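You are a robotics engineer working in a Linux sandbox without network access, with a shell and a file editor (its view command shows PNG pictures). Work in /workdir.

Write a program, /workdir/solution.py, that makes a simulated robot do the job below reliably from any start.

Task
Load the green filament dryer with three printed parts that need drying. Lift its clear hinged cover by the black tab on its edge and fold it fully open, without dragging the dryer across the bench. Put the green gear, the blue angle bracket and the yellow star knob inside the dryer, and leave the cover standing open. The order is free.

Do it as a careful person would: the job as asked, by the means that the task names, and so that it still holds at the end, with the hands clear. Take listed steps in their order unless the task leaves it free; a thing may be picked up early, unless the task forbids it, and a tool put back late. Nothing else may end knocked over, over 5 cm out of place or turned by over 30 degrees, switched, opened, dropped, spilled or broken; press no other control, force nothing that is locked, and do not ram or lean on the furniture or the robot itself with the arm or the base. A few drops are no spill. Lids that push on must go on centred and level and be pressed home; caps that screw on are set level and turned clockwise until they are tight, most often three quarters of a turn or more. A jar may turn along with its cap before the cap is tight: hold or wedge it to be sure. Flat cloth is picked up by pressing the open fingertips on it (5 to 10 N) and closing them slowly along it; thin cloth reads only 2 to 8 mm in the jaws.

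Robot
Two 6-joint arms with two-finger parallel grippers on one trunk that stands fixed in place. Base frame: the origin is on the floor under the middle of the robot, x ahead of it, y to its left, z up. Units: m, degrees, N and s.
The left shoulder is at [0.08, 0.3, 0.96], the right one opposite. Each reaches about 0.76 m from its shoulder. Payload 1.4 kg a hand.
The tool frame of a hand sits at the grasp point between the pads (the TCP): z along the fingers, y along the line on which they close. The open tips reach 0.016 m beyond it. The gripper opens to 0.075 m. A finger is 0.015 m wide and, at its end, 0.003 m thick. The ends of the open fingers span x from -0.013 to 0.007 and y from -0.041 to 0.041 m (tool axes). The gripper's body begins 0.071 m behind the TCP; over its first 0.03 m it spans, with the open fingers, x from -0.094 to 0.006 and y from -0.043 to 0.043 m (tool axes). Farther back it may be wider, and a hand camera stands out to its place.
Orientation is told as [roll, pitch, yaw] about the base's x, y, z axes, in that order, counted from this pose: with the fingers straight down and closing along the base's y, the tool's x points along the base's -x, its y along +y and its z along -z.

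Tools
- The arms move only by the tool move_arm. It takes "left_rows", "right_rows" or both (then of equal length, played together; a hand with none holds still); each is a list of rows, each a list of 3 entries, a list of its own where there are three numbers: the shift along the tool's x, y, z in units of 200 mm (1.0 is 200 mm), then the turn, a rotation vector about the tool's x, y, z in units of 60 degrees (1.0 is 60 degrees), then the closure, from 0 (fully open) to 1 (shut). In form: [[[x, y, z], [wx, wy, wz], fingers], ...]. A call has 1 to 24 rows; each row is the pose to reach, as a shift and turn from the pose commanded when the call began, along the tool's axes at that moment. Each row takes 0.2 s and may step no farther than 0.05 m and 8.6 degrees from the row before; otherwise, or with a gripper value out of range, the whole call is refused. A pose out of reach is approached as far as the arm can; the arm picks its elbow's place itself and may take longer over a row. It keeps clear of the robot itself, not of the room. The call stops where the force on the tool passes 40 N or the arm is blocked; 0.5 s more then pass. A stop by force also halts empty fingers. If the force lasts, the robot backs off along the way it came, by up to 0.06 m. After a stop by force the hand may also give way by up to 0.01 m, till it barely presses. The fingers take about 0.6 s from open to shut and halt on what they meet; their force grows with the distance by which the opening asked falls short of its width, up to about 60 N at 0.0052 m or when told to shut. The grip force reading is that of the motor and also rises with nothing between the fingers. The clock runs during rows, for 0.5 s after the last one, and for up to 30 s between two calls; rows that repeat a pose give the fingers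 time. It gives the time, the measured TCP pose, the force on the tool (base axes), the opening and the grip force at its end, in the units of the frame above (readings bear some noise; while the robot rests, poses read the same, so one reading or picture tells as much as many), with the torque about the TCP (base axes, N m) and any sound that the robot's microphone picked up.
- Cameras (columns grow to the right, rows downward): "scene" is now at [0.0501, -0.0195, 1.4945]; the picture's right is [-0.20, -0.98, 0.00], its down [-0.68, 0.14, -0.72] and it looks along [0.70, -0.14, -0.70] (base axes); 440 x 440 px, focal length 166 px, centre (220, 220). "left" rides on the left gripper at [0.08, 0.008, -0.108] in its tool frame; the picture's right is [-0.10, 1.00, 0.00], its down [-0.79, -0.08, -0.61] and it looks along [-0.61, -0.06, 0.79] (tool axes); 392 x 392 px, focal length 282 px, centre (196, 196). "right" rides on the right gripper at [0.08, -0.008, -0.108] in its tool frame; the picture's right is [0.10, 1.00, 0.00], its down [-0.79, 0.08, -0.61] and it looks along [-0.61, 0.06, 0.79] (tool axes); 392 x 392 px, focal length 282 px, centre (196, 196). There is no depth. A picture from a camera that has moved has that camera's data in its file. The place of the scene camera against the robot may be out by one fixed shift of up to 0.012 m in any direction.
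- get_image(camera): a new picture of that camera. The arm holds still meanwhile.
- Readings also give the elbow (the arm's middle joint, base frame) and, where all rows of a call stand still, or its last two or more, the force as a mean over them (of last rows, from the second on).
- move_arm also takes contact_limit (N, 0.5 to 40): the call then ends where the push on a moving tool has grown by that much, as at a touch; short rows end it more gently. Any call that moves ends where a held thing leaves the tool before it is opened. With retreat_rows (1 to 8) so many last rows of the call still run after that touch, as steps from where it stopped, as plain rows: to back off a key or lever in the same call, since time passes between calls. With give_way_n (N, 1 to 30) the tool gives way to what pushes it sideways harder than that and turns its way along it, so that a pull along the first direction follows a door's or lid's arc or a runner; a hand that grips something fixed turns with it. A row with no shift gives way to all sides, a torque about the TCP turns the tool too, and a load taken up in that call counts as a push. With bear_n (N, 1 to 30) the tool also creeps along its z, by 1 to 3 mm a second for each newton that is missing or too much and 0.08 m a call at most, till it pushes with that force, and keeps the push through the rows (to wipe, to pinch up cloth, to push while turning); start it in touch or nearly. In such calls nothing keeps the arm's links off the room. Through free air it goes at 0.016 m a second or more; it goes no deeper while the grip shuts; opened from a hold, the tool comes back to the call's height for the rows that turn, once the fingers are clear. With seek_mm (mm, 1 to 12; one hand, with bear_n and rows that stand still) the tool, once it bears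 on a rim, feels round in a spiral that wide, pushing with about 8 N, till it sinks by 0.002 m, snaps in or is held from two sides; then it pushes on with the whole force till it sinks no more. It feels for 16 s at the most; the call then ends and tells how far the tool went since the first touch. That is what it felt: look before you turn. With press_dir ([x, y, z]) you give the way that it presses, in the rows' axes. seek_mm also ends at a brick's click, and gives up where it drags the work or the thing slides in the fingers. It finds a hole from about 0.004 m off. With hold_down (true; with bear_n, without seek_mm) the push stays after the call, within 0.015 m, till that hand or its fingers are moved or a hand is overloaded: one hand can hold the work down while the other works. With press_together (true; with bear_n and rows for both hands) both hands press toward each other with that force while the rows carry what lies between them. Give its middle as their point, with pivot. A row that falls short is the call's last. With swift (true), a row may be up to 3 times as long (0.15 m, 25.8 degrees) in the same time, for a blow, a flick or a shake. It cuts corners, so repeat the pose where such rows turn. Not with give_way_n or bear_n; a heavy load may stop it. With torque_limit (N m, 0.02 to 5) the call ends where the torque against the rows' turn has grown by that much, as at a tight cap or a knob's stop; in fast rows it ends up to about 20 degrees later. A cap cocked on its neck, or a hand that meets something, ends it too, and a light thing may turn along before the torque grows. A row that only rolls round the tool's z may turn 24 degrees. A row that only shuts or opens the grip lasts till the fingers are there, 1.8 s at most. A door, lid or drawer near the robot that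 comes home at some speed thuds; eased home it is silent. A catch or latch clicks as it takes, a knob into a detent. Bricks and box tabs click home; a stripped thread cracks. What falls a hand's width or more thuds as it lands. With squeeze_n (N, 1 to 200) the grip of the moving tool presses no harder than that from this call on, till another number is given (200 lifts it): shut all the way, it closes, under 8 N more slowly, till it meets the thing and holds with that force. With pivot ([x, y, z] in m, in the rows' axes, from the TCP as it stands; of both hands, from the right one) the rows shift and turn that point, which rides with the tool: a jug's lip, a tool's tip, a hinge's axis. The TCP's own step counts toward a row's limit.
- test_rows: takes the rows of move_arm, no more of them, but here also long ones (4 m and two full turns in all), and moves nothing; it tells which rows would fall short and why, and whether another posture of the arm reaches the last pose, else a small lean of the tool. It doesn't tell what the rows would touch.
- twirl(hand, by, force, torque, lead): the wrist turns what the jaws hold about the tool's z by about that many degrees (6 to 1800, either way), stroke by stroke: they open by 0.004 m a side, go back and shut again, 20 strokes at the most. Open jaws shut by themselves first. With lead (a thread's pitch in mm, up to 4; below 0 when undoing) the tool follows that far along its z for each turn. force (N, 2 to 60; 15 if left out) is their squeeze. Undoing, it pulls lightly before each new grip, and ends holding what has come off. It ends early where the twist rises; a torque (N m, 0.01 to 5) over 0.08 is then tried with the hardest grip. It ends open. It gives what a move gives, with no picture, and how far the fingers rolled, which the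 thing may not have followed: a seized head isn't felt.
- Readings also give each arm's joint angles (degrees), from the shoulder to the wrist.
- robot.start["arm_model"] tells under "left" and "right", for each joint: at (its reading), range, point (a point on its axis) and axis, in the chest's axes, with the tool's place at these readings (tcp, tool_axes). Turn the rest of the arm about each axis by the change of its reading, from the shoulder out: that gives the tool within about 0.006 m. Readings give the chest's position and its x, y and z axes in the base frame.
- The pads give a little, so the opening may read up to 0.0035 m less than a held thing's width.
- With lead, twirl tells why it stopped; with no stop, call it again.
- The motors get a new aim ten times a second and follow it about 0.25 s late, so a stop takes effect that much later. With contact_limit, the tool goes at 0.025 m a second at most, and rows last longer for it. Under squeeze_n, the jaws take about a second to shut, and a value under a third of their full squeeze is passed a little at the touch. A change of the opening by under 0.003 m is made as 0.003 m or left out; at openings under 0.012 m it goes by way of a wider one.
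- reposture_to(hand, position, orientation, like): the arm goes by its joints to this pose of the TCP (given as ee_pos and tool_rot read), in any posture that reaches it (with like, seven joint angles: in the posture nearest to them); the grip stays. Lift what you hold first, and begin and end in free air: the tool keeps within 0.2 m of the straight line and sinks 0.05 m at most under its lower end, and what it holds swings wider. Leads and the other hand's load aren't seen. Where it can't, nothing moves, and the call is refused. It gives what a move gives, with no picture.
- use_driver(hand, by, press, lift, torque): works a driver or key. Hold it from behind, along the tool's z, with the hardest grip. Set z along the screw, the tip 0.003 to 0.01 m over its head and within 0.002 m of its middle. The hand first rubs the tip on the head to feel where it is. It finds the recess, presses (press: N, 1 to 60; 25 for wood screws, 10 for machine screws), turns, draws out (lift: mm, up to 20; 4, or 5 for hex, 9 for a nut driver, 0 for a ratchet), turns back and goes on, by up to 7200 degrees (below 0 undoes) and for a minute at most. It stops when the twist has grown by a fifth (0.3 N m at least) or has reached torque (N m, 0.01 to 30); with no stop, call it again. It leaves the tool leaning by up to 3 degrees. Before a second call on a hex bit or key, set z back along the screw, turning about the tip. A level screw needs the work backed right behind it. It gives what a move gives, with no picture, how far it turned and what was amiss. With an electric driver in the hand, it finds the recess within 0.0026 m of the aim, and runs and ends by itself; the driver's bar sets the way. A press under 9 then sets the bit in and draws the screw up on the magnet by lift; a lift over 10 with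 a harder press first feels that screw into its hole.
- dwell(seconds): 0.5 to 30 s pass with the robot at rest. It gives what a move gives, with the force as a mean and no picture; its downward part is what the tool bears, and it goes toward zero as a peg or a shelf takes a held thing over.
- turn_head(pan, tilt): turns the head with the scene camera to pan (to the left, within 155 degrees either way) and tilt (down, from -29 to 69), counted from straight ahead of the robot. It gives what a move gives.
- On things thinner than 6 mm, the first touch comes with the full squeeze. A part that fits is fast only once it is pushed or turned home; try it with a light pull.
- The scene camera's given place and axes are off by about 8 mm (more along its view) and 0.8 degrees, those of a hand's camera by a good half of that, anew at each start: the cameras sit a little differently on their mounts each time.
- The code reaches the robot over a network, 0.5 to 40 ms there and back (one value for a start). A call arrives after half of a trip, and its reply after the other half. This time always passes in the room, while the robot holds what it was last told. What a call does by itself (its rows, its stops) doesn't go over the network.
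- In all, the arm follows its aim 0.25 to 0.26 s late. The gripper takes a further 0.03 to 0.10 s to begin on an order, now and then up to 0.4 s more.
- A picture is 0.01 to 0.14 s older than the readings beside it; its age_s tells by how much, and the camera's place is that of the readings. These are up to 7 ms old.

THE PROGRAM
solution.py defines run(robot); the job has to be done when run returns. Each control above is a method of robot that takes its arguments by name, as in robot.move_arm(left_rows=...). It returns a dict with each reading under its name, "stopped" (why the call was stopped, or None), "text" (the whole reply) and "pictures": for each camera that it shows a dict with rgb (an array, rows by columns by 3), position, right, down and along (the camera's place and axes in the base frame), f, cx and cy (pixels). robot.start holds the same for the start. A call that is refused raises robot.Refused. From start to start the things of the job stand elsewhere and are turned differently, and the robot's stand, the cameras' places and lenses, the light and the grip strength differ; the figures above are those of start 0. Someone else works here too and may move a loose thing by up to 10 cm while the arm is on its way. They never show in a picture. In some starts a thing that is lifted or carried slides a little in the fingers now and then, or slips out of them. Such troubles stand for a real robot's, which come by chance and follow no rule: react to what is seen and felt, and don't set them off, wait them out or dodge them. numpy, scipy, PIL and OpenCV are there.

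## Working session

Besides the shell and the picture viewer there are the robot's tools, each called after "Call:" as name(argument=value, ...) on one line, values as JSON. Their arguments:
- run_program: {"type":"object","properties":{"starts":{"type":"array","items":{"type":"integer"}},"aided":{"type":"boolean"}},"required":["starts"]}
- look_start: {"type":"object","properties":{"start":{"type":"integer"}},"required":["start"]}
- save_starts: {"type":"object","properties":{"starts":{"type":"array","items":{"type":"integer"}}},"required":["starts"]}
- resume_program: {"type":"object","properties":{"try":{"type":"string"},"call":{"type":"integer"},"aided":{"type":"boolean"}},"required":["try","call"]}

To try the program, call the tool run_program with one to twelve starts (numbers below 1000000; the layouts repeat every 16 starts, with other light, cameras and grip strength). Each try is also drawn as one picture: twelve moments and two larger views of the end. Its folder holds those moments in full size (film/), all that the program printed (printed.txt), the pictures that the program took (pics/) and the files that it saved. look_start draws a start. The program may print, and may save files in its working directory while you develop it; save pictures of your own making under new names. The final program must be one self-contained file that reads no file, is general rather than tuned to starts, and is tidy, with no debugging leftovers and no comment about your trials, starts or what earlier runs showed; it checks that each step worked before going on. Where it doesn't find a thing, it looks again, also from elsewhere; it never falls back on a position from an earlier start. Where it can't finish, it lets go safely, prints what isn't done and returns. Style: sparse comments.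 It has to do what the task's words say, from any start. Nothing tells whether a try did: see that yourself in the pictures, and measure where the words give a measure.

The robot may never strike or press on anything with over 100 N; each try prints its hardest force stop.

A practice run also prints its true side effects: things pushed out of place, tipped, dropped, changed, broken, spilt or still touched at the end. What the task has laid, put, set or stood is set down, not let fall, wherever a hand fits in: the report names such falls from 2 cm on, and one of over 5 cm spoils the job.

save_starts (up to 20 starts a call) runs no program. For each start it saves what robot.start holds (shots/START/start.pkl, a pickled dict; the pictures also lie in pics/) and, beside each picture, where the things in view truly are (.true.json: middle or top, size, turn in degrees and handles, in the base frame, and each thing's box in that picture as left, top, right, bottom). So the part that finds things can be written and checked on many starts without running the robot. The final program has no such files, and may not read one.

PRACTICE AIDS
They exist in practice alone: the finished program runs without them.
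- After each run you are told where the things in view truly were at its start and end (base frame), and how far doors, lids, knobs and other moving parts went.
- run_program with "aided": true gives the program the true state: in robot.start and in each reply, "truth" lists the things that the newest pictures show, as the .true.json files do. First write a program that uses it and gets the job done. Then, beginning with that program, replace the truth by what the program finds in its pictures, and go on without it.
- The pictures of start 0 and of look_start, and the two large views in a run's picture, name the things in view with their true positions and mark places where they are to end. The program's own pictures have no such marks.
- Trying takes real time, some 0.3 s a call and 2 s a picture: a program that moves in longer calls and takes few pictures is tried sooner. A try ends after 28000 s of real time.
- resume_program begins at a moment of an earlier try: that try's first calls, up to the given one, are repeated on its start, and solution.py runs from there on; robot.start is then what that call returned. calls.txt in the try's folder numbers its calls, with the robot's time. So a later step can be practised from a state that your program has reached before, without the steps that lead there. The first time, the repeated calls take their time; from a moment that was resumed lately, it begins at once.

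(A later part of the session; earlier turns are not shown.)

View /workdir/pics/m.png

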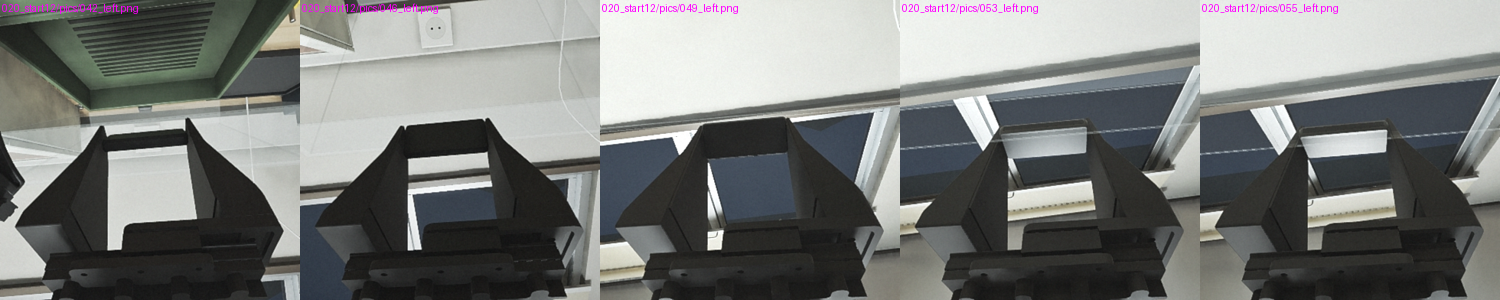

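```bash
cd /workdir; ls; wc -l src/*.py; cat src/a_arm.py src/b_sight.py
```

```text
bak
cal_d.py
cal_e.py
cal_f.py
cal_k.py
cal_k2.py
cal_p.py
dev.py
dev.txt
e1.py
e2.py
e3.py
e4.py
e5.py
e6.py
e7.py
e8.py
e9.py
ed.py
ev.sh
ex.py
kin.py
kin_data.pkl
lib.py
lib0.py
m1.py
mont.py
pics
pm.py
reach.py
runs
sh.sh
shape.py
shots
solution.py
src
st.py
start0
stiff.py
t1.py
t10.py
t2.py
t3.py
t4.py
t5.py
t6.py
t7.py
t8.py
t9.py
tab.py
vis.py
  147 src/a_arm.py
  169 src/b_sight.py
  125 src/c_models.py
  168 src/d_hand.py
  160 src/e_room.py
  178 src/f_cover.py
  262 src/g_load.py
   32 src/h_run.py
 1241 total
"""Open the filament dryer by its tab and put the gear, the bracket and the knob in."""
from collections import namedtuple
from itertools import product, takewhile

import cv2
import numpy as np
from scipy.spatial.transform import Rotation

UP = np.array([0.0, 0.0, 1.0])
TOOL_DOWN = np.diag([-1.0, 1.0, -1.0])
JOINT_SPRING = np.array([80.0, 80.0, 80.0, 10.0, 10.0, 10.0])  # N m per radian
BENCH = 0.85


class Failed(Exception):
    pass


def vec(*values):
    return np.array(values, float)


def turn(axes, *degrees):
    angles = degrees if len(axes) > 1 else degrees[0]
    return Rotation.from_euler(axes, angles, degrees=True).as_matrix()


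def rotvec(R):
    return Rotation.from_matrix(R).as_rotvec()


def spin(w):
    return Rotation.from_rotvec(w).as_matrix()


def wrap(degrees, period=360.0):
    return (degrees + period / 2) % period - period / 2


def aim(yaw, lean, side=0.0):
    """Tool axes: fingers down, tipped away from the camera by lean, heading yaw."""
    return turn("xyz", side, -lean, yaw) @ TOOL_DOWN


class Pose:
    def __init__(self, p, R=None):
        self.p = np.array(p, float)
        self.R = np.eye(3) if R is None else R

    def __matmul__(self, other):
        return Pose(self.p + self.R @ other.p, self.R @ other.R)

    def __call__(self, points):
        return np.asarray(points, float) @ self.R.T + self.p

    def inv(self):
        return Pose(-self.R.T @ self.p, self.R.T)

    def shifted(self, d):
        return Pose(self.p + d, self.R)

    def yaw(self):
        return np.degrees(np.arctan2(self.R[1, 0], self.R[0, 0]))

    def gap_to(self, other):
        return np.linalg.norm(other.p - self.p), np.degrees(np.linalg.norm(rotvec(self.R.T @ other.R)))


def holding(point, place, R):
    """The tool pose with axes R that puts the tool's point at place."""
    return Pose(place - R @ point, R)


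def line(a, b, step=0.03, angle=7.0):
    d, w = a.gap_to(b)
    n = int(max(1, np.ceil(d / step), np.ceil(w / angle)))
    axis = rotvec(a.R.T @ b.R)
    return [Pose(a.p + (b.p - a.p) * k / n, a.R @ spin(axis * k / n)) for k in range(1, n + 1)]


class Chain:
    """An arm as heading, three pitches, a side swing and a roll (degrees)."""

    def __init__(self, model, chest):
        at, limit = np.array(model["at"]), np.array(model["range"])
        point, axis = np.array(model["point"]), np.array(model["axis"])
        self.base = np.array(chest) + vec(point[0, 0], point[0, 1], point[1, 2])
        self.out = np.linalg.norm((point[1] - point[0])[:2])
        wrist = point[5] + axis[5] * ((point[6] - point[5]) @ axis[5])
        links = np.diff([point[1], point[3], point[4], wrist], axis=0)
        self.length = np.linalg.norm(links, axis=1)
        self.tcp = np.array(model["tool_axes"]) @ (model["tcp"] - wrist) * vec(1, 0, 1)
        bend = np.degrees(np.arccos(links[0] @ links[1] / self.length[0] / self.length[1]))
        self.low = vec(-140, limit[1, 0], 0, limit[4, 0] + at[3] - bend, -85, -108)
        self.high = vec(140, limit[1, 1], limit[3, 1] - at[3] + bend, limit[4, 1] + at[3] - bend, 85, 108)

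    def joints(self, pose):
        w = pose.p - pose.R @ self.tcp - self.base
        heading = np.degrees(np.arctan2(w[1], w[0]))
        M = turn("z", -heading) @ pose.R @ TOOL_DOWN
        pitch = np.pi + np.arctan2(M[0, 2], M[2, 2])
        swing, roll = np.arcsin(np.clip(-M[1, 2], -1, 1)), np.arctan2(M[1, 0], M[1, 1])
        a, b, c = self.length
        r, z = np.hypot(w[0], w[1]) - self.out - c * np.sin(pitch), w[2] - c * np.cos(pitch)
        cos = (r * r + z * z - a * a - b * b) / (2 * a * b)
        if abs(cos) > 1:
            return None
        elbow = np.arccos(cos)
        shoulder = np.arctan2(r, z) - np.arctan2(b * np.sin(elbow), a + b * np.cos(elbow))
        return vec(heading, *np.degrees([shoulder, elbow, pitch - shoulder - elbow, swing, roll]))

    def slack(self, pose):
        """Degrees left to the nearest joint limit; a nearly straight elbow counts as one."""
        q = self.joints(pose)
        return -90.0 if q is None else min((q - self.low - vec(0, 0, 12, 0, 0, 0)).min(), (self.high - q).min())

    def frames(self, q):
        Z = turn("z", q[0])
        pitch = np.radians(np.cumsum(q[1:4]))
        links = self.length[:, None] * np.c_[np.sin(pitch), 0 * pitch, np.cos(pitch)]
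        points = self.base + np.cumsum(np.r_[[[0, 0, 0], [self.out, 0, 0]], links], axis=0) @ Z.T
        link = Z @ turn("y", q[1:4].sum() - 180)
        R = link @ turn("x", q[4]) @ turn("z", q[5]) @ TOOL_DOWN
        axes = np.array([UP, Z[:, 1], Z[:, 1], Z[:, 1], link[:, 0], -R[:, 2]])
        return Pose(points[4] + R @ self.tcp, R), points[[0, 1, 2, 3, 4, 4]], axes

    def pose(self, q):
        return self.frames(q)[0]

    def jacobian(self, q, point):
        pose, points, axes = self.frames(q)
        return np.cross(axes, pose(point) - points).T

    def loaded(self, pose, point, force):
        """The aim at which the springy joints exert force at the tool's point, held at pose."""
        q = self.joints(pose)
        return self.pose(q + np.degrees(self.jacobian(q, point).T @ force / JOINT_SPRING))

    def sweep(self, a, b, step=0.035, angle=7.5):
        """Poses from a to b with all joints turning evenly."""
        qa, qb = self.joints(a), self.joints(b)
        if qa is None or qb is None:
            return line(a, b, step, angle)
        fine = [self.pose(q) for q in np.linspace(qa, qb, 7)]
        d, w = np.max([u.gap_to(v) for u, v in zip(fine, fine[1:])], axis=0) * 6
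        n = int(max(1, np.ceil(d / step), np.ceil(w / angle)))
        return [self.pose(q) for q in np.linspace(qa, qb, n + 1)[1:]]


def block(low, high, bevel=0.0):
    """Corners of a box given in mm, with rounded edges."""
    corners = np.array(np.meshgrid(*zip(low, high))).reshape(3, -1).T
    out = np.sign(corners - corners.mean(0))
    bulges = [vec(*d) / np.linalg.norm(d) for d in np.ndindex(2, 2, 2) if any(d)]
    return np.unique(np.concatenate([corners + bevel * out * (d - 1) for d in bulges]), axis=0) / 1000


def drum(radius, low, high, x=0.0, y=0.0):
    """Rims of an upright cylinder given in mm."""
    a = np.radians(np.arange(0, 360, 15))
    return np.concatenate([np.c_[x + radius * np.cos(a), y + radius * np.sin(a), z + 0 * a] for z in (low, high)]) / 1000


def key(y, z):
    """A round key on an upright panel."""
    return drum(11, -3, -3)[:, ::-1] + vec(0, y, z) / 1000


def sample(image, pixels):
    u, v = pixels.reshape(-1, pixels.shape[-2], 2).astype(np.float32).transpose(2, 0, 1)
    return cv2.remap(image, u, v, cv2.INTER_LINEAR, borderMode=cv2.BORDER_REPLICATE).reshape(pixels.shape[:-1])


class View:
    """A picture with its camera, and layers in which a thing stands out by about 1."""

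    def __init__(self, picture):
        axes = np.array([picture["right"], picture["down"], picture["along"]]).T
        self.pose = Pose(picture["position"], spin(rotvec(axes)))
        self.f, self.centre = picture["f"], vec(picture["cx"], picture["cy"]) - 0.5
        self.rgb = picture["rgb"]
        r, g, b = cv2.GaussianBlur(self.rgb.astype(np.float32), (0, 0), 0.7).transpose(2, 0, 1)
        level = np.maximum(np.maximum(r, g), b) + 20
        self.layers = {
            "light": 2 * np.log(r + g + b + 45),
            "dark": -2 * np.log(r + g + b + 45),
            "olive": np.clip((g - r) / cv2.GaussianBlur(level, (0, 0), 12), -0.25, 0.25) * 6,
            "red": np.clip((r - g) / level, 0, 1) * 2,
            "green": np.minimum(g - r, 1.5 * (g - b)) / level * 2.2,
            "blue": (b - np.maximum(r, g)) / level * 2,
            "yellow": (np.minimum(r, g) - b - np.abs(r - g) / 2) / level * 3.5,
        }
        self.free = np.pad(np.ones(np.array(r.shape) - 4, np.float32), 2)

    def project(self, points):
        local = (points - self.pose.p) @ self.pose.R
        return self.centre + self.f * local[..., :2] / np.maximum(local[..., 2:], 0.01)

    def at_height(self, pixel, z):
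        ray = self.pose.R @ np.append((pixel - self.centre) / self.f, 1)
        return self.pose.p + ray * (z - self.pose.p[2]) / min(ray[2], -1e-3)

    def spots(self, layer, level, z, smallest, largest):
        """Places at height z of the patches that stand out in a layer and are that wide, the clearest first."""
        image = self.layers[layer]
        count, labels, stats, middles = cv2.connectedComponentsWithStats(np.uint8(image * self.free > level))
        found = []
        for k in range(1, count):
            place = self.at_height(middles[k], z)
            depth = (place - self.pose.p) @ self.pose.R[:, 2]
            width = np.sqrt(stats[k, cv2.CC_STAT_AREA]) * depth / self.f
            if smallest < width < largest and 0.2 < place[0] < 0.9 and abs(place[1]) < 0.8:
                found.append((image[labels == k].mean() * np.sqrt(width), place))
        return [place for _, place in sorted(found, key=lambda item: -item[0])[:6]]

    def mask(self, pieces, grow=0):
        mask = np.zeros(self.free.shape, np.uint8)
        for piece in pieces:
            hull = cv2.convexHull(np.round(self.project(piece) * 8).astype(np.int32))
            cv2.fillConvexPoly(mask, hull, 1, shift=3)
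        return cv2.dilate(mask, np.ones((2 * grow + 1,) * 2, np.uint8)) > 0

    def likeness(self, layer, level, pieces, window):
        """Correlation, within a window, of what stands out in a layer with the pieces' silhouette."""
        window = window & (self.free > 0)
        inside, shown = self.mask(pieces)[window], np.clip(self.layers[layer][window] / level, 0.45, 1.1)
        if inside.sum() < 8 or inside.all() or shown.std() < 0.01:
            return 0.0
        return np.corrcoef(inside, shown)[0, 1]

    def outline(self, pieces, pose, count):
        """Points on the outline of a set of convex pieces, with the outward directions in the picture."""
        hulls = []
        for piece in pieces:
            pixels = self.project(pose(piece))
            order = cv2.convexHull(pixels.astype(np.float32), returnPoints=False)[:, 0]
            side = np.roll(pixels[order], -1, 0) - pixels[order]
            length = np.linalg.norm(side, axis=1) + 1e-9
            hulls.append((piece[order], pixels[order], length, side[:, ::-1] * (1, -1) / length[:, None]))
        step = sum(hull[2].sum() for hull in hulls) / count
        points, normals = [], []
        for hull in hulls:
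            corners, _, length, normal = hull
            along = np.interp(np.arange(step / 2, length.sum(), step), np.r_[0, length.cumsum()], range(len(length) + 1))
            k, share = along.astype(int), along[:, None] % 1
            point = corners[k] * (1 - share) + np.roll(corners, -1, 0)[k] * share
            beyond = self.project(pose(point)) + normal[k]
            keep = np.ones(len(k), bool)
            for other in hulls:
                if other is not hull:
                    keep &= ((beyond[:, None] - other[1]) * other[3]).sum(2).max(1) > 0
            points.append(point[keep])
            normals.append(normal[k][keep])
        return np.concatenate(points), np.concatenate(normals)

    def contrast(self, layer, pixels, normals, width):
        """How much the layer drops outward across each outline point."""
        inner, outer = pixels - width * normals, pixels + width * normals
        drop = sample(self.layers[layer], inner) - sample(self.layers[layer], outer)
        return drop * sample(self.free, inner) * sample(self.free, outer)

    def search(self, marks, pose, spread):
        """The pose within the spread (m and radians) whose outlines fit best, by narrowing random draws."""
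        draw = np.random.default_rng(0)
        mean, root = np.zeros(6), np.eye(6)
        for share in (1.0, 1.0, 0.7, 0.7, 0.5, 0.35, 0.25, 0.2):
            x = mean + draw.standard_normal((1500, 6)) @ root.T
            turns, score = spin(x[:, 3:] * spread[3:]) @ pose.R, -0.002 * (x * x).sum(1)
            for layer, pieces, count in marks:
                points, normals = self.outline(pieces, nudged(pose, mean * spread), count / 2)
                pixels = self.project(points @ turns.transpose(0, 2, 1) + (pose.p + x[:, :3] * spread[:3])[:, None])
                width = max(1.2, share * np.clip(pixels[0].std(0).max() / 2, 2, 8))
                drops = np.clip(self.contrast(layer, pixels, normals, width), -0.3, 1)
                score += 2 * drops.sum(1) / sum(mark[2] for mark in marks)
            best = x[np.argsort(-score)[:30]]
            mean = np.average(best, 0, 1 / np.arange(2, 32))
            root = np.linalg.cholesky(1.5 * (best - mean).T @ (best - mean) / 30 + 0.05 * root @ root.T)
        return nudged(pose, mean * spread)

    def edges(self, marks, pose, reach):
        """Outline points with their outward directions, the edge found near each, and its clearness."""
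        found = []
        offsets = np.arange(-reach, reach + 0.1, 0.25)[:, None]
        for layer, pieces, count in marks:
            points, normals = self.outline(pieces, pose, count)
            pixels = self.project(pose(points))
            drop = self.contrast(layer, pixels + offsets[..., None] * normals, normals, 1.2)
            peak = (drop * (1 - 0.5 * (offsets / reach) ** 2)).argmax(0)
            top = np.maximum(drop[peak, range(len(peak))], 1e-6)
            near = np.maximum(drop - 0.7 * top, 0) * (np.abs(offsets - offsets[peak, 0]) < 2) + 1e-9
            edge = pixels + normals * np.average(offsets + 0 * near, 0, near)[:, None]
            found.append((points, normals, edge, np.clip(top * 4 - 0.3, 0, 1), sample(self.free, pixels)))
        return [np.concatenate(column) for column in zip(*found)]

    def refine(self, marks, pose, guess, spread):
        for reach in (6, 4, 3, 2.5, 2.5, 2.5):
            points, normals, edge, clear, seen = self.edges(marks, pose, reach)
            for _ in range(2):
                trials = [nudged(pose, d) for d in np.r_[[np.zeros(6)], 1e-5 * np.eye(6)]]
                miss = np.array([((self.project(t(points)) - edge) * normals).sum(1) for t in trials])
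                slope = (miss[1:] - miss[0]) * 1e5 * spread[:, None]
                weight = 0.3 * clear / (1 + (3 * miss[0] / reach) ** 2) ** 2
                off = np.r_[pose.p - guess.p, rotvec(pose.R @ guess.R.T)] / spread
                step = np.linalg.solve(slope * weight @ slope.T + np.eye(6), slope * weight @ miss[0] + off)
                pose = nudged(pose, -step * spread)
        return pose, (clear * (np.abs(miss[0]) < 1.2)).sum() / max(seen.sum(), 0.45 * len(seen))

    def fit(self, marks, guess, shift, tilt=0.0, heading=0.0, searches=(1.0, 0.4)):
        """The pose near the guess that lays the marks' outlines on the picture, and the share that fits."""
        spread = np.r_[np.ones(3) * shift, np.radians([tilt, tilt, heading])] + 1e-7
        starts = [guess] + [self.search(marks, guess, spread * scale) for scale in searches]
        return max((self.refine(marks, start, guess, spread) for start in starts), key=lambda found: found[1])


def nudged(pose, x):
    return Pose(pose.p + x[:3], spin(x[3:]) @ pose.R)
```

```bash
cd /workdir; cat src/c_models.py src/d_hand.py
```

```text
# Finger sections in mm: height along the tool's z, front and back edge in x, thickness.
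FINGER = np.array([(16, 5.5, -7, 3), (8, 5.5, -13, 5), (-8, 5.5, -25, 8), (-25, 5.5, -45, 15), (-42, 5.5, -94, 22),
                   (-62, 6, -94, 23)])
OPEN = 0.075

# The dryer's frame sits under the middle of its front face, x to the back; the cover's on the hinge.
BODY = [block((0, -125, 2.7), (44, 125, 70), 5.5), block((44, -125, 2.7), (304, 125, 70), 3)]
DISPLAY = block((-1, -32.6, 20.3), (-1, 49, 39.1))
SWITCH = block((-9.1, 83.4, 15), (-1.8, 98.6, 44.7))
DRYER_MARKS = [("olive", BODY, 200), ("light", [DISPLAY], 80), ("red", [SWITCH], 40)]
DRYER_BOXES = [((0, -125, 0), (57, 125, 70)), ((293, -125, 0), (310, 125, 75)), ((0, 112, 0), (304, 125, 70)),
               ((0, -125, 0), (304, -112, 70)), ((-18, -100, 0), (0, -68, 46)), ((-11, 81, 0), (0, 101, 47))]
HINGE = vec(0.304, 0, 0.070)
TAB = block((-284.5, -28, 8.7), (-259, 28, 17), 2)
COVER_BOXES = [((-260, -125, 0), (0, 125, 53)), ((-286, -29, 8), (-260, 29, 18))]
FULLY_OPEN = 98.0
WELL_FLOOR, DECK = 0.030, 0.070

# The dryer's neighbours on the bench, which the hands have to keep clear of.
START_KEY, LABEL = key(-60, 55), block((-1, -204, 91), (-1, -126, 127))
ENGRAVER_MARKS = [("red", [block((2, -217, 0), (45, 217, 131), 4)], 160), ("green", [START_KEY], 20),
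                  ("red", [key(-110, 55), block((-9, 172, 40), (-2, 188, 70))], 40), ("yellow", [LABEL], 40)]
ENGRAVER_BOXES = [((-2, -222, 0), (50, 222, 134)), ((40, -222, 0), (420, 222, 146)), ((-12, 168, 0), (0, 195, 72)),
                  ((-8, -125, 0), (0, -45, 70)), ((50, -65, 0), (72, 65, 182))]
SPOOL_MARKS = [("dark", [drum(98, 0, 64)], 160)]


def fingers(gap):
    pieces = []
    for side in (1, -1):
        rings = [vec([front, 0, z], [back, 0, z], [front, thick, z], [back, 3, z]) for z, front, back, thick in FINGER]
        rings = [(ring / 1000 + (0, gap / 2, 0)) * (1, side, 1) for ring in rings]
        pieces += [np.r_[a, b] for a, b in zip(rings, rings[1:])]
    return pieces


def hand_balls(gap):
    """Balls on the hand's surface, as x, y, z and radius in its tool frame."""
    balls = [(x, y, z, 0) for x in np.linspace(-94, 6, 8) for y in (-43, -22, 0, 22, 43) for z in (-64, -100)]
    balls += [(-44, 0, -115, 32), (-44, 0, -170, 72), (5, 0, -125, 18), (40, 0, -125, 18)]
    balls += [(77, 7, -118, 21), (77, -7, -118, 21)]
    for z in np.linspace(16, -62, 11):
        front, back, thick = (np.interp(-z, -FINGER[:, 0], FINGER[:, k]) for k in (1, 2, 3))
        for share in np.linspace(0, 1, int((front - back) / 14) + 2):
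            x, y = front + share * (back - front), 500 * gap + thick + share * (3 - thick)
            balls += [(x, y, z, 0), (x, -y, z, 0)]
    return np.array(balls) / 1000


def cover(angle):
    return Pose(HINGE, turn("y", angle))


class Solid:
    """A box in a frame, given in mm, with its upright edges rounded by a radius."""

    def __init__(self, frame, low, high, radius=0.0):
        self.local = (frame @ Pose(np.add(low, high) / 2000)).inv()
        self.half, self.radius = np.subtract(high, low) / 2000, radius / 1000

    @classmethod
    def round(cls, place, radius, height):
        return cls(Pose(place), (-radius, -radius, 0), (radius, radius, height), radius)

    def distance(self, points):
        out = np.abs(self.local(points)) - self.half
        flat, above = out[..., :2] + self.radius, out[..., 2]
        beside = np.linalg.norm(np.maximum(flat, 0), axis=-1) + np.minimum(flat.max(-1), 0) - self.radius
        return np.hypot(np.maximum(beside, 0), np.maximum(above, 0)) + np.minimum(np.maximum(beside, above), 0)


class Grip:
    """Where the fingers close (mm), along which heading (None for any), on what width, how low, and at what cost."""

    def __init__(self, point, heading, width, floor, cost=0.0):
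        self.point, self.width, self.floor = vec(*point) / 1000, width / 1000, floor / 1000
        self.heading, self.cost, self.opening = heading, cost, min(self.width + 0.021, OPEN)


class Lie:
    """One way in which a part can rest, centred on its support, with the grips that it then offers."""

    def __init__(self, pieces, R, period, grips, uncoloured=()):
        corners = np.concatenate([*pieces, *uncoloured]) @ R.T
        low, high = corners.min(0), corners.max(0)
        frame = Pose(-vec(*(low + high)[:2] / 2, low[2]), R)
        self.pieces, self.period = [frame(piece) for piece in pieces], period
        self.grips = grips
        for grip in grips:
            grip.point = frame(grip.point)
        self.corners = corners + frame.p
        self.radius, self.height = np.linalg.norm(self.corners[:, :2], axis=1).max(), high[2] - low[2]


class Part:
    """A printed part: its colour layer and level, its width, its lies, and how it was last seen."""

    def __init__(self, name, layer, level, width, lies):
        self.name, self.layer, self.level, self.width, self.lies = name, layer, level, width, lies
        self.lie, self.pose = lies[0], None

    def solid(self):
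        return Solid.round(self.pose.p, 1000 * self.lie.radius, 1000 * self.lie.height)


def printed_parts():
    flat = np.eye(3)
    gear = [drum(27, 0, 8), drum(8, 8, 16)]
    bracket = [block((-18, -18, 0), (18, 18, 4)), block((-18, -18, 0), (-14, 18, 36))]
    lobes = [drum(5.5, 0, 10.5, 12 * np.cos(a), 12 * np.sin(a)) for a in np.radians(range(0, 360, 72))]
    knob, screw = lobes + [drum(12.5, 0, 10.5), drum(7, 10.5, 17.5)], [drum(3, 17.5, 35)]
    return [
        Part("green gear", "green", 0.6, 0.045, [
            Lie(gear, flat, 20, [Grip((0, 0, 12), None, 16, 8), Grip((0, 0, 5), None, 56, 1, 1.5)])]),
        Part("blue angle bracket", "blue", 0.4, 0.034, [
            Lie(bracket, flat, 360, [Grip((-16, 0, 21), 0, 4, 10), Grip((-16, 0, 18), 90, 36, 9, 0.5),
                                     Grip((-16, 0, 27), 90, 36, 9, 1), *[Grip((-16, y, 26), 0, 4, 10, 0.7) for y in (-11, 11)]]),
            Lie(bracket, turn("x", 90), 360, [Grip((-16, 0, 24), 0, 4, 9), Grip((6, 0, 2), 90, 4, 9)]),
            Lie(bracket, turn("y", 135), 180, [Grip((-16, 0, 2), 90, 36, 4)])]),
        Part("yellow star knob", "yellow", 0.9, 0.028, [
            Lie(knob, flat, 72, [Grip((0, 0, 27), None, 6, 20), Grip((0, 0, 6), None, 34, 1, 1.5)], screw),
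            *[Lie(knob, turn("y", tilt), 360, [Grip((0, 0, 5), 90, 33, 4)], screw) for tilt in (90, 115)]]),
    ]


class Hand:
    """An arm driven in true places: its joint readings are corrected by their estimated offsets."""

    def __init__(self, robot, side):
        self.robot, self.side = robot, side
        self.sign = 1 if side == "left" else -1
        self.chain = Chain(robot.start["arm_model"][side], robot.start["chest position"])
        self.parked = Pose([0.20, self.sign * 0.52, 1.05], aim(self.sign * 45, 25))
        self.offsets = np.zeros(6)
        self.closure = 0.0
        self.read(robot.start)
        self.command = self.reading
        view = View(robot.start["pictures"][side])
        self.mount = self.told_mount = self.reading.inv() @ view.pose
        self.backdrop, self.calibrated = view.rgb, False

    def read(self, reply):
        key = self.side + "_"
        self.reading = Pose(reply[key + "ee_pos"], turn("xyz", *reply[key + "tool_rot"]) @ TOOL_DOWN)
        self.gap = reply[key + "finger_gap"]

    def corrected(self, pose, way=1):
        q = self.chain.joints(pose)
        return pose if q is None else self.chain.pose(q + way * self.offsets)

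    @property
    def pose(self):
        return self.corrected(self.reading)

    @property
    def aim(self):
        return self.corrected(self.command)

    def slack(self, pose):
        return min(self.chain.slack(pose), self.chain.slack(self.corrected(pose, -1)))

    def heading_to(self, place):
        x, y, _ = place - self.chain.base
        return np.degrees(np.arctan2(y, x))

    def raised(self, pose, height):
        """The pose so much higher, its fingers tipped outward as far as the arm needs to reach it."""
        axis = turn("z", self.heading_to(pose.p))[:, 1]
        for tip in range(0, 25 if height > 0 else 1, 4):
            higher = Pose(pose.p + height * UP, spin(-np.radians(tip) * axis) @ pose.R)
            if self.chain.slack(higher) > 8:
                break
        return higher

    def follow(self, poses, **options):
        return play({self: poses}, **options)

    def straight(self, goal, step=0.03, **options):
        return self.follow(line(self.aim, goal, step), **options)

    def swing(self, goal):
        return self.follow(self.chain.sweep(self.aim, goal) + [goal])

    def shift(self, goal, step=0.012, **options):
        """Go straight to the goal, aiming off by as much as the arm now trails its aim."""
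        aim, pose = self.aim, self.pose
        return self.straight(Pose(goal.p + aim.p - pose.p, aim.R @ pose.R.T @ goal.R), step, **options)

    def settle(self, goal, within=0.002, tries=4):
        for _ in range(tries):
            distance, angle = self.pose.gap_to(goal)
            if distance < within and angle < 1.5:
                break
            if not self.shift(goal):
                return False
        return True

    def grip(self, gap, **options):
        self.closure = float(np.clip(1 - gap / OPEN, 0, 1))
        return self.follow([self.aim] * 2, **options)

    def calibrate(self, picture):
        """Find where the camera sits from the open fingers, which stay dark in every picture."""
        self.backdrop = np.maximum(self.backdrop, picture["rgb"])
        view = View(dict(picture, rgb=self.backdrop))
        view.pose = self.told_mount
        view.free[int(0.62 * len(view.free)):] = 0
        ends = [piece for piece in fingers(OPEN) if piece[:, 2].min() > -0.03]
        tool, share = view.fit([("dark", ends, 300)], Pose([0, 0, 0]), 0.005, 0.5, 0.5)
        if share > 0.6:
            self.mount = tool.inv() @ self.told_mount
        self.calibrated = share > 0.75

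    def look(self):
        picture = self.robot.get_image(camera=self.side)["pictures"][self.side]
        if not self.calibrated and self.gap > 0.074:
            self.calibrate(picture)
        view = View(picture)
        self.reading = view.pose @ self.told_mount.inv()
        view.pose = self.pose @ self.mount
        view.free[view.mask([self.pose(piece) for piece in fingers(self.gap)], 3)] = 0
        view.free[int(0.72 * len(view.free)):] = 0
        return view


def play(paths, **options):
    """Move the hands through their poses together; False if the robot was stopped or fell short."""
    paths = {hand: [hand.corrected(pose, -1) for pose in poses] for hand, poses in paths.items()}
    for hand, poses in paths.items():
        paths[hand] = [step for a, b in zip([hand.command] + poses, poses) for step in line(a, b, 0.048, 8.4)]
    count = max(len(poses) for poses in paths.values())
    for first in range(0, count, 24):
        rows = {}
        for hand, poses in paths.items():
            part = [poses[min(k, len(poses) - 1)] for k in range(first, min(first + 24, count))]
            steps = [hand.command.inv() @ pose for pose in part]
            rows[hand.side + "_rows"] = [
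                [(step.p / 0.2).tolist(), (np.degrees(rotvec(step.R)) / 60).tolist(), hand.closure] for step in steps]
        reply = hand.robot.move_arm(**rows, **options)
        short = reply["stopped"] or any("out of reach" in key for key in reply)
        for hand, poses in paths.items():
            hand.read(reply)
            hand.command = hand.reading if short else poses[min(first + 24, len(poses)) - 1]
        if short:
            return False
    return True


class Survey:
    """Kalman estimate of the dryer's place on the bench and of both arms' joint offsets."""

    def __init__(self, hands, dryer):
        self.hands = hands
        self.state = np.r_[np.zeros(12), dryer.p[:2], dryer.yaw()]
        self.cov = np.diag(np.r_[[1.2, 1.2, 0.8, 1.5, 1.6, 2.5] * 2, 0.014, 0.014, 0.8] ** 2)
        for k, hand in enumerate(hands):
            hand.offsets = self.state[6 * k:6 * k + 6]

    @staticmethod
    def place(state):
        return Pose([state[12], state[13], BENCH], turn("z", state[14]))

    @property
    def dryer(self):
        return self.place(self.state)

    def moved_to(self, dryer):
        self.state[12:] = *dryer.p[:2], dryer.yaw()
        self.cov[12:], self.cov[:, 12:] = 0, 0
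        self.cov[12:, 12:] = np.diag(vec(0.02, 0.02, 3) ** 2)

    def update(self, hand, seen):
        """Take in the dryer's pose as this hand sees it; False if it does not agree with what is known."""
        q, k = hand.chain.joints(hand.reading), 6 * self.hands.index(hand)
        if q is None:
            return False
        measured = seen.inv() @ hand.pose

        def miss(state):
            tool = self.place(state).inv() @ hand.chain.pose(q + state[k:k + 6])
            return np.r_[(measured.p - tool.p) / 0.002, np.degrees(rotvec(measured.R @ tool.R.T)) / 0.5]

        error = miss(self.state)
        slope = np.array([error - miss(self.state + d) for d in 1e-4 * np.eye(15)]).T * 1e4
        inverse = np.linalg.inv(slope @ self.cov @ slope.T + np.eye(6))
        if error @ inverse @ error > 35:
            return False
        gain = self.cov @ slope.T @ inverse
        self.state += gain @ error
        self.cov -= gain @ slope @ self.cov
        return True
```

```bash
cd /workdir; cat src/e_room.py src/f_cover.py
```

```text
class Room:
    """What is known of the bench, and how the hands get about above it."""

    def __init__(self, robot):
        self.robot = robot
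        self.hands = [Hand(robot, "left"), Hand(robot, "right")]
        self.parts = printed_parts()
        self.survey = self.engraver = self.spool = None
        self.angle = 0.0

    @property
    def dryer(self):
        return self.survey.dryer

    def marks(self):
        return DRYER_MARKS + [("dark", [cover(0)(TAB)], 80)] if self.angle < 1 else DRYER_MARKS

    def in_well(self, place, margin=0.0):
        x, y, _ = self.dryer.inv()(place)
        return 0.057 + margin < x < 0.293 - margin and abs(y) < 0.112 - margin

    def solids(self, without=None):
        found = [Solid(self.dryer, *box) for box in DRYER_BOXES]
        found += [Solid(self.dryer @ cover(self.angle), *box) for box in COVER_BOXES]
        if self.engraver:
            found += [Solid(self.engraver, *box) for box in ENGRAVER_BOXES]
        if self.spool:
            found.append(Solid.round(self.spool.p, 102, 66))
        return found + [part.solid() for part in self.parts if part.pose and part is not without]

    def clearance(self, poses, balls, without=None):
        """The free space round the balls at each pose; what is near the fingertips may come down to the ground."""
        points, radius = np.array([pose(balls[:, :3]) for pose in poses]), balls[:, 3]
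        free = np.min([solid.distance(points) for solid in self.solids(without)], axis=0) - radius
        floor = Solid(self.dryer, (0, -125, 0), (304, 125, 1000 * WELL_FLOOR)).distance(points)
        ground = np.minimum(floor, points[..., 2] - BENCH - 0.008) - radius
        return np.minimum(free.min(1), ground[:, balls[:, 2] < -0.05].min(1))

    def route(self, hand, a, b, balls, without=None):
        """Poses from a to b that keep the balls clear, with no more of a detour than need be; None if there are none."""
        ends = self.clearance([a, b], balls, without).min()
        best, most = None, min(0.004, ends - 0.002)
        for back, top in product((0, 0.07), np.arange(min(a.p[2], b.p[2]), max(a.p[2], b.p[2], BENCH + 0.26), 0.025)):
            up, over = (hand.raised(pose, max(top - pose.p[2], 0)) for pose in (a, b))
            middle = hand.chain.sweep(up, over, 0.01)
            via = [up, middle[len(middle) // 2].shifted(vec(-back, 0, 0)), over]
            if min(hand.chain.slack(pose) for pose in via) < -5:
                continue

            def poses(step):
                across = hand.chain.sweep(*via[:2], step, 220 * step) + hand.chain.sweep(*via[1:], step, 220 * step)
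                return line(a, up, step) + across + line(over, b, min(step, 0.02))

            free = self.clearance(poses(0.012), balls, without).min()
            if free > most:
                best, most = poses(0.035), free
            if free >= min(0.018, ends - 0.002):
                break
        return best

    def travel(self, hand, goal, gap=OPEN):
        path = self.route(hand, hand.aim, goal, hand_balls(gap))
        if path is None:
            raise Failed("there is no clear way for the hand")
        if not hand.follow(path):
            raise Failed("the hand was stopped on its way")

    def park(self, hand):
        if hand.aim.gap_to(hand.parked)[0] > 0.02:
            self.travel(hand, hand.parked)

    def start(self):
        """Raise the hands, let their cameras see the fingers against the wall, and get them out of view."""
        play({hand: [hand.aim.shifted(0.11 * UP)] for hand in self.hands})
        for lean in (60, 12):
            play({hand: hand.chain.sweep(hand.aim, Pose([0.27, hand.sign * 0.38, 1.12], aim(0, lean))) for hand in self.hands})
            views = [hand.look() for hand in self.hands]
        for view in views:
            self.find_spool(view)
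        play({hand: hand.chain.sweep(hand.aim, hand.parked) for hand in self.hands})

    def views(self):
        """Pictures of the bench: the scene camera's as it stands, then with the head turned, then the hands'."""
        def scene():
            return View(self.robot.get_image(camera="scene")["pictures"]["scene"])

        yield scene()
        yield scene()
        if "head pan, tilt" in self.robot.start:
            for pan in (0, 30, -30):
                self.robot.turn_head(pan=pan, tilt=45)
                yield scene()
        for hand in self.hands:
            hand.swing(Pose([0.27, hand.sign * 0.22, 1.15], aim(-hand.sign * 25, 30)))
            view = hand.look()
            hand.swing(hand.parked)
            yield view

    @staticmethod
    def best_fit(view, marks, guesses, shift, tilt, heading, least):
        fits = [view.fit(marks, guess, shift, tilt, heading, [1]) for guess in guesses]
        pose, share = max(fits, key=lambda fit: fit[1], default=(None, 0))
        return pose if share > least else None

    def overview(self):
        """A picture of the whole bench, its camera set right by where the dryer shows in it."""
        for hand in self.hands:
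            self.park(hand)
        for view in self.views():
            guesses = [Pose(spot - SWITCH.mean(0)) for spot in view.spots("red", 0.8, BENCH + 0.03, 0.008, 0.035)]
            known = [self.dryer] if self.survey else []
            seen = self.best_fit(view, DRYER_MARKS, known + guesses, 0.014, 0.8, 10, 0.52)
            if seen:
                break
        else:
            raise Failed("the dryer is not to be seen")
        if not self.survey:
            self.survey = Survey(self.hands, seen)
        elif np.any(np.array(self.dryer.gap_to(seen)) > (0.045, 4)):
            self.survey.moved_to(seen)
        view.pose = self.dryer @ seen.inv() @ view.pose
        self.find_neighbours(view)
        return view

    def find_neighbours(self, view):
        guesses = [Pose(spot - mark.mean(0)) for layer, level, mark in (("green", 0.45, START_KEY), ("yellow", 0.9, LABEL))
                   for spot in view.spots(layer, level, BENCH + mark[:, 2].mean(), 0.006, 0.06)[:3]]
        self.engraver = self.best_fit(view, ENGRAVER_MARKS, guesses, vec(0.012, 0.012, 0.001), 0, 2, 0.5) or self.engraver
        self.find_spool(view)

    def find_spool(self, view):
        """Start from where it was, and from the places where a dark ring of its size stands out most."""
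        places = np.array(list(product(np.arange(0.3, 0.8, 0.012), np.arange(-0.8, 0.8, 0.012), [BENCH])))
        ways = drum(1000, 0, 0)[:24]
        rim = places[:, None] + 0.064 * UP * ((places - view.pose.p) @ ways.T > 0)[..., None]
        inner, outer = (view.project(rim + radius * ways) for radius in (0.090, 0.108))
        step = np.clip(sample(view.layers["dark"], inner) - sample(view.layers["dark"], outer), -0.5, 0.7)
        score = (step * sample(view.free, inner) * sample(view.free, outer)).sum(1)
        guesses = [self.spool] if self.spool else []
        while len(guesses) < 3:
            guesses.append(Pose(places[score.argmax()]))
            score[np.linalg.norm(places - guesses[-1].p, axis=1) < 0.1] = -np.inf
        self.spool = self.best_fit(view, SPOOL_MARKS, guesses, vec(0.012, 0.012, 0.001), 0, 0, 0.55) or self.spool

    def sight_dryer(self, hand, point=UP * 0):
        """The dryer's pose, placed so that its point lies where this hand sees it."""
        seen, share = hand.look().fit(self.marks(), self.dryer, 0.012, 2.5, 2.5)
        in_tool = hand.pose.inv() @ seen
        if share < 0.45 or not self.survey.update(hand, seen):
            raise Failed("the dryer is not where it was")
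        return self.dryer.shifted((hand.pose @ in_tool)(point) - self.dryer(point))

    def face_dryer(self, hand):
        """Show this hand's camera the dryer's front, which tells how far the arm is from its readings."""
        poses = [self.dryer @ Pose([-0.05, hand.sign * y, 0.13], aim(-hand.sign * yaw, 38))
                 for y, yaw in ((0.02, 0), (0.05, 10), (0.08, 20), (0.12, 30))]
        self.travel(hand, max(poses, key=lambda pose: min(hand.slack(pose), 25)))
        self.sight_dryer(hand)


PINCH = vec(-0.003, 0, 0.008)  # tool point that holds the tab
CORNER = vec(0.004, 0, 0.015)  # lowest corner of a leaning hand's fingertips
TIP = vec(0, 0, 0.016)
TAB_SIDE, TAB_FACE = vec(-0.277, 0, 0.015), vec(-0.274, 0, 0.0087)
TAB_WIDTH = 0.056
COVER_JOB = "opening the cover"
MOST_LAG = 0.102  # an arm that trails its aim by more is stopped as blocked


class Cover:
    """Opens the cover: one hand holds the dryer down while the other works the tab."""

    def __init__(self, room):
        self.room, self.dryer = room, room.dryer
        top = room.dryer(cover(FULLY_OPEN)(TAB_FACE))
        self.puller, self.holder = sorted(room.hands, key=lambda hand: np.linalg.norm(top - hand.chain.base))
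        self.bearing = None

    def angle_of(self, place, on_cover):
        """The cover's angle at which its point comes nearest to a place."""
        x, _, z = self.dryer.inv()(place) - HINGE
        return np.degrees(np.arctan2(z, -x) - np.arctan2(on_cover[2], -on_cover[0]))

    def on_tab(self, angle):
        lean = np.interp(angle, [0, 15, 30, 60, 82], [42, 45, 60, 88, 106])
        return holding(PINCH, self.dryer(cover(angle)(TAB_SIDE)), self.dryer.R @ aim(0, lean))

    def behind_tab(self, angle, distance=0.0):
        """Shut fingertips before the tab's underside, pointing away from the shoulder for the longest reach."""
        place = self.dryer(cover(angle)(TAB_FACE - distance * UP))
        return holding(TIP, place, aim(self.puller.heading_to(place), np.interp(angle, [50, 82], [80, 104])))

    def pressing(self, force):
        way = self.dryer.R @ vec(0.4, -0.1 * self.holder.sign, -1)
        aims = (self.holder.chain.loaded(self.bearing, CORNER, f * way) for f in np.arange(force, 0, -0.5))
        return next(pose for pose in aims if self.bearing.gap_to(pose)[0] < MOST_LAG)

    def pulling(self, rest, force):
        """Pull up, and the more toward the robot, where the arm is stiffer, the harder the pull."""
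        for back in np.arange(0.45, 0.9, 0.05):
            pose = self.puller.chain.loaded(rest, PINCH, self.dryer.R @ vec(-back, 0.1 * self.puller.sign, 1) * force)
            if rest.gap_to(pose)[0] < MOST_LAG:
                return pose
        return None

    def hold_down(self):
        hand, room = self.holder, self.room
        spot = vec(0.016, hand.sign * 0.100, DECK)
        R = aim(-hand.sign * 15, 41, -hand.sign * 14)
        room.face_dryer(hand)
        hand.swing(room.dryer @ holding(CORNER, spot + vec(-0.04, 0, 0.045), R))
        dryer = room.sight_dryer(hand, spot)
        hand.closure = 1.0
        hand.swing(dryer @ holding(CORNER, spot + 0.03 * UP, R))
        hand.settle(dryer @ holding(CORNER, spot + 0.012 * UP, R), 0.004)
        hand.shift(dryer @ holding(CORNER, spot - 0.004 * UP, R), 0.005)
        self.bearing = hand.aim
        hand.straight(self.pressing(4), 0.006)
        if abs(dryer.inv()(hand.pose(CORNER))[2] - DECK) > 0.012:
            raise Failed("the holding hand missed the dryer's top")

    def take_tab(self):
        hand, room, tab = self.puller, self.room, cover(0)(TAB_SIDE)
        room.face_dryer(hand)
        self.dryer = room.dryer
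        hand.swing(self.on_tab(0).shifted(self.dryer.R @ vec(-0.030, 0, 0.018)))
        for away in (vec(-0.012, 0, 0.007), vec(0, 0, 0)):
            self.dryer = room.sight_dryer(hand, tab)
            hand.settle(self.on_tab(0).shifted(self.dryer.R @ away))
        hand.grip(0, squeeze_n=45)
        if not self.has_tab():
            raise Failed("the fingers missed the tab")
        self.dryer = self.dryer.shifted(hand.pose(PINCH) - self.dryer(tab))

    def has_tab(self):
        return abs(self.puller.gap - TAB_WIDTH) < 0.005

    def track(self):
        self.room.angle = max(self.angle_of(self.puller.pose(PINCH), TAB_SIDE), 0)

    def unlatch(self):
        """Pull and press ever harder until the catch lets go."""
        hand, rest = self.puller, self.puller.aim
        for force in range(8, 40, 2):
            pull, press = self.pulling(rest, force), self.pressing(force - 2)
            if pull is None or not play({hand: line(hand.aim, pull, 0.01), self.holder: line(self.holder.aim, press, 0.015)}):
                break
            if not self.has_tab():
                raise Failed("the tab slipped from the fingers")
            if self.angle_of(hand.pose(PINCH), TAB_SIDE) > 3.2:
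                return self.track()
        raise Failed("the cover's catch did not let go")

    def swing_up(self):
        hand = self.puller
        arc = [self.on_tab(angle) for angle in np.arange(self.room.angle + 2, FULLY_OPEN - 1, 2)]
        arc = list(takewhile(lambda pose: hand.slack(pose) > 4, arc))
        play({hand: line(hand.aim, arc[0], 0.015), self.holder: line(self.holder.aim, self.pressing(8), 0.015)}, squeeze_n=25)
        hand.follow(arc[1:])
        self.track()
        if not self.has_tab() or self.room.angle < 75:
            raise Failed("the cover did not come up")

    def stays_short(self):
        """Let go of the tab, and feel whether it is still there or the cover has leaned back on its stop."""
        self.puller.grip(OPEN)
        if self.room.angle < FULLY_OPEN - 3:
            self.room.robot.dwell(seconds=1)
            self.puller.grip(0, squeeze_n=10)
            if self.has_tab():
                self.puller.grip(OPEN)
                return True
        return False

    def fold_back(self):
        """Push the tab on, to just short of the stop, with the shut fingertips."""
        hand, angle = self.puller, self.room.angle
        hand.straight(self.behind_tab(angle, 0.03), 0.015)
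        hand.grip(0)
        hand.settle(self.behind_tab(angle, 0.01), 0.003)
        arc = [self.behind_tab(a) for a in np.arange(angle, FULLY_OPEN - 1, 1.0)]
        hand.follow(list(takewhile(lambda pose: hand.slack(pose) > -4, arc)) or [hand.aim])

    def withdraw(self):
        """Ease off any push or pull, open the fingers and back both hands away."""
        for hand in (self.puller, self.holder):
            if hand.aim.gap_to(hand.pose)[0] > 0.015:
                hand.straight(hand.pose, 0.012)
            if hand is self.puller and hand.gap > 0.03:
                hand.grip(OPEN)
            if hand.aim.p[0] > 0.3:
                back = vec(-0.055, 0, 0.012 if hand.aim.p[2] > BENCH + 0.2 else 0.045)
                hand.straight(hand.aim.shifted(0.01 * UP), 0.01)
                hand.straight(hand.aim.shifted(self.dryer.R @ back), 0.015)
            hand.closure = 0.0

    def lift(self):
        self.hold_down()
        self.take_tab()
        self.unlatch()
        self.swing_up()
        if self.stays_short():
            self.fold_back()

    def push(self):
        """Finish a cover that has stuck part of the way up."""
        self.hold_down()
        self.room.angle = max(self.room.angle - 6, 45)
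        self.room.travel(self.puller, self.behind_tab(self.room.angle, 0.06))
        self.fold_back()


def cover_state(room, view):
    for state, angle, shift, least in (("open", FULLY_OPEN, 0.012, 0.75), ("shut", 0.0, 0.004, 0.55)):
        if view.fit([("dark", [TAB], 80)], room.dryer @ cover(angle), shift, 0.5, 0.5, [1])[1] > least:
            room.angle = angle
            return state
    return "ajar" if room.angle > 30 else "shut"


def open_cover(room):
    """Returns a view of the bench with the cover standing open."""
    trouble = "it does not stay open"
    for attempt in range(5):
        view = room.overview()
        state = cover_state(room, view)
        if state == "open":
            return view
        if attempt < 4:
            job = Cover(room)
            try:
                job.lift() if state == "shut" else job.push()
            except Failed as reason:
                trouble = reason
            job.withdraw()
    raise Failed(f"the cover is not open: {trouble}")
```

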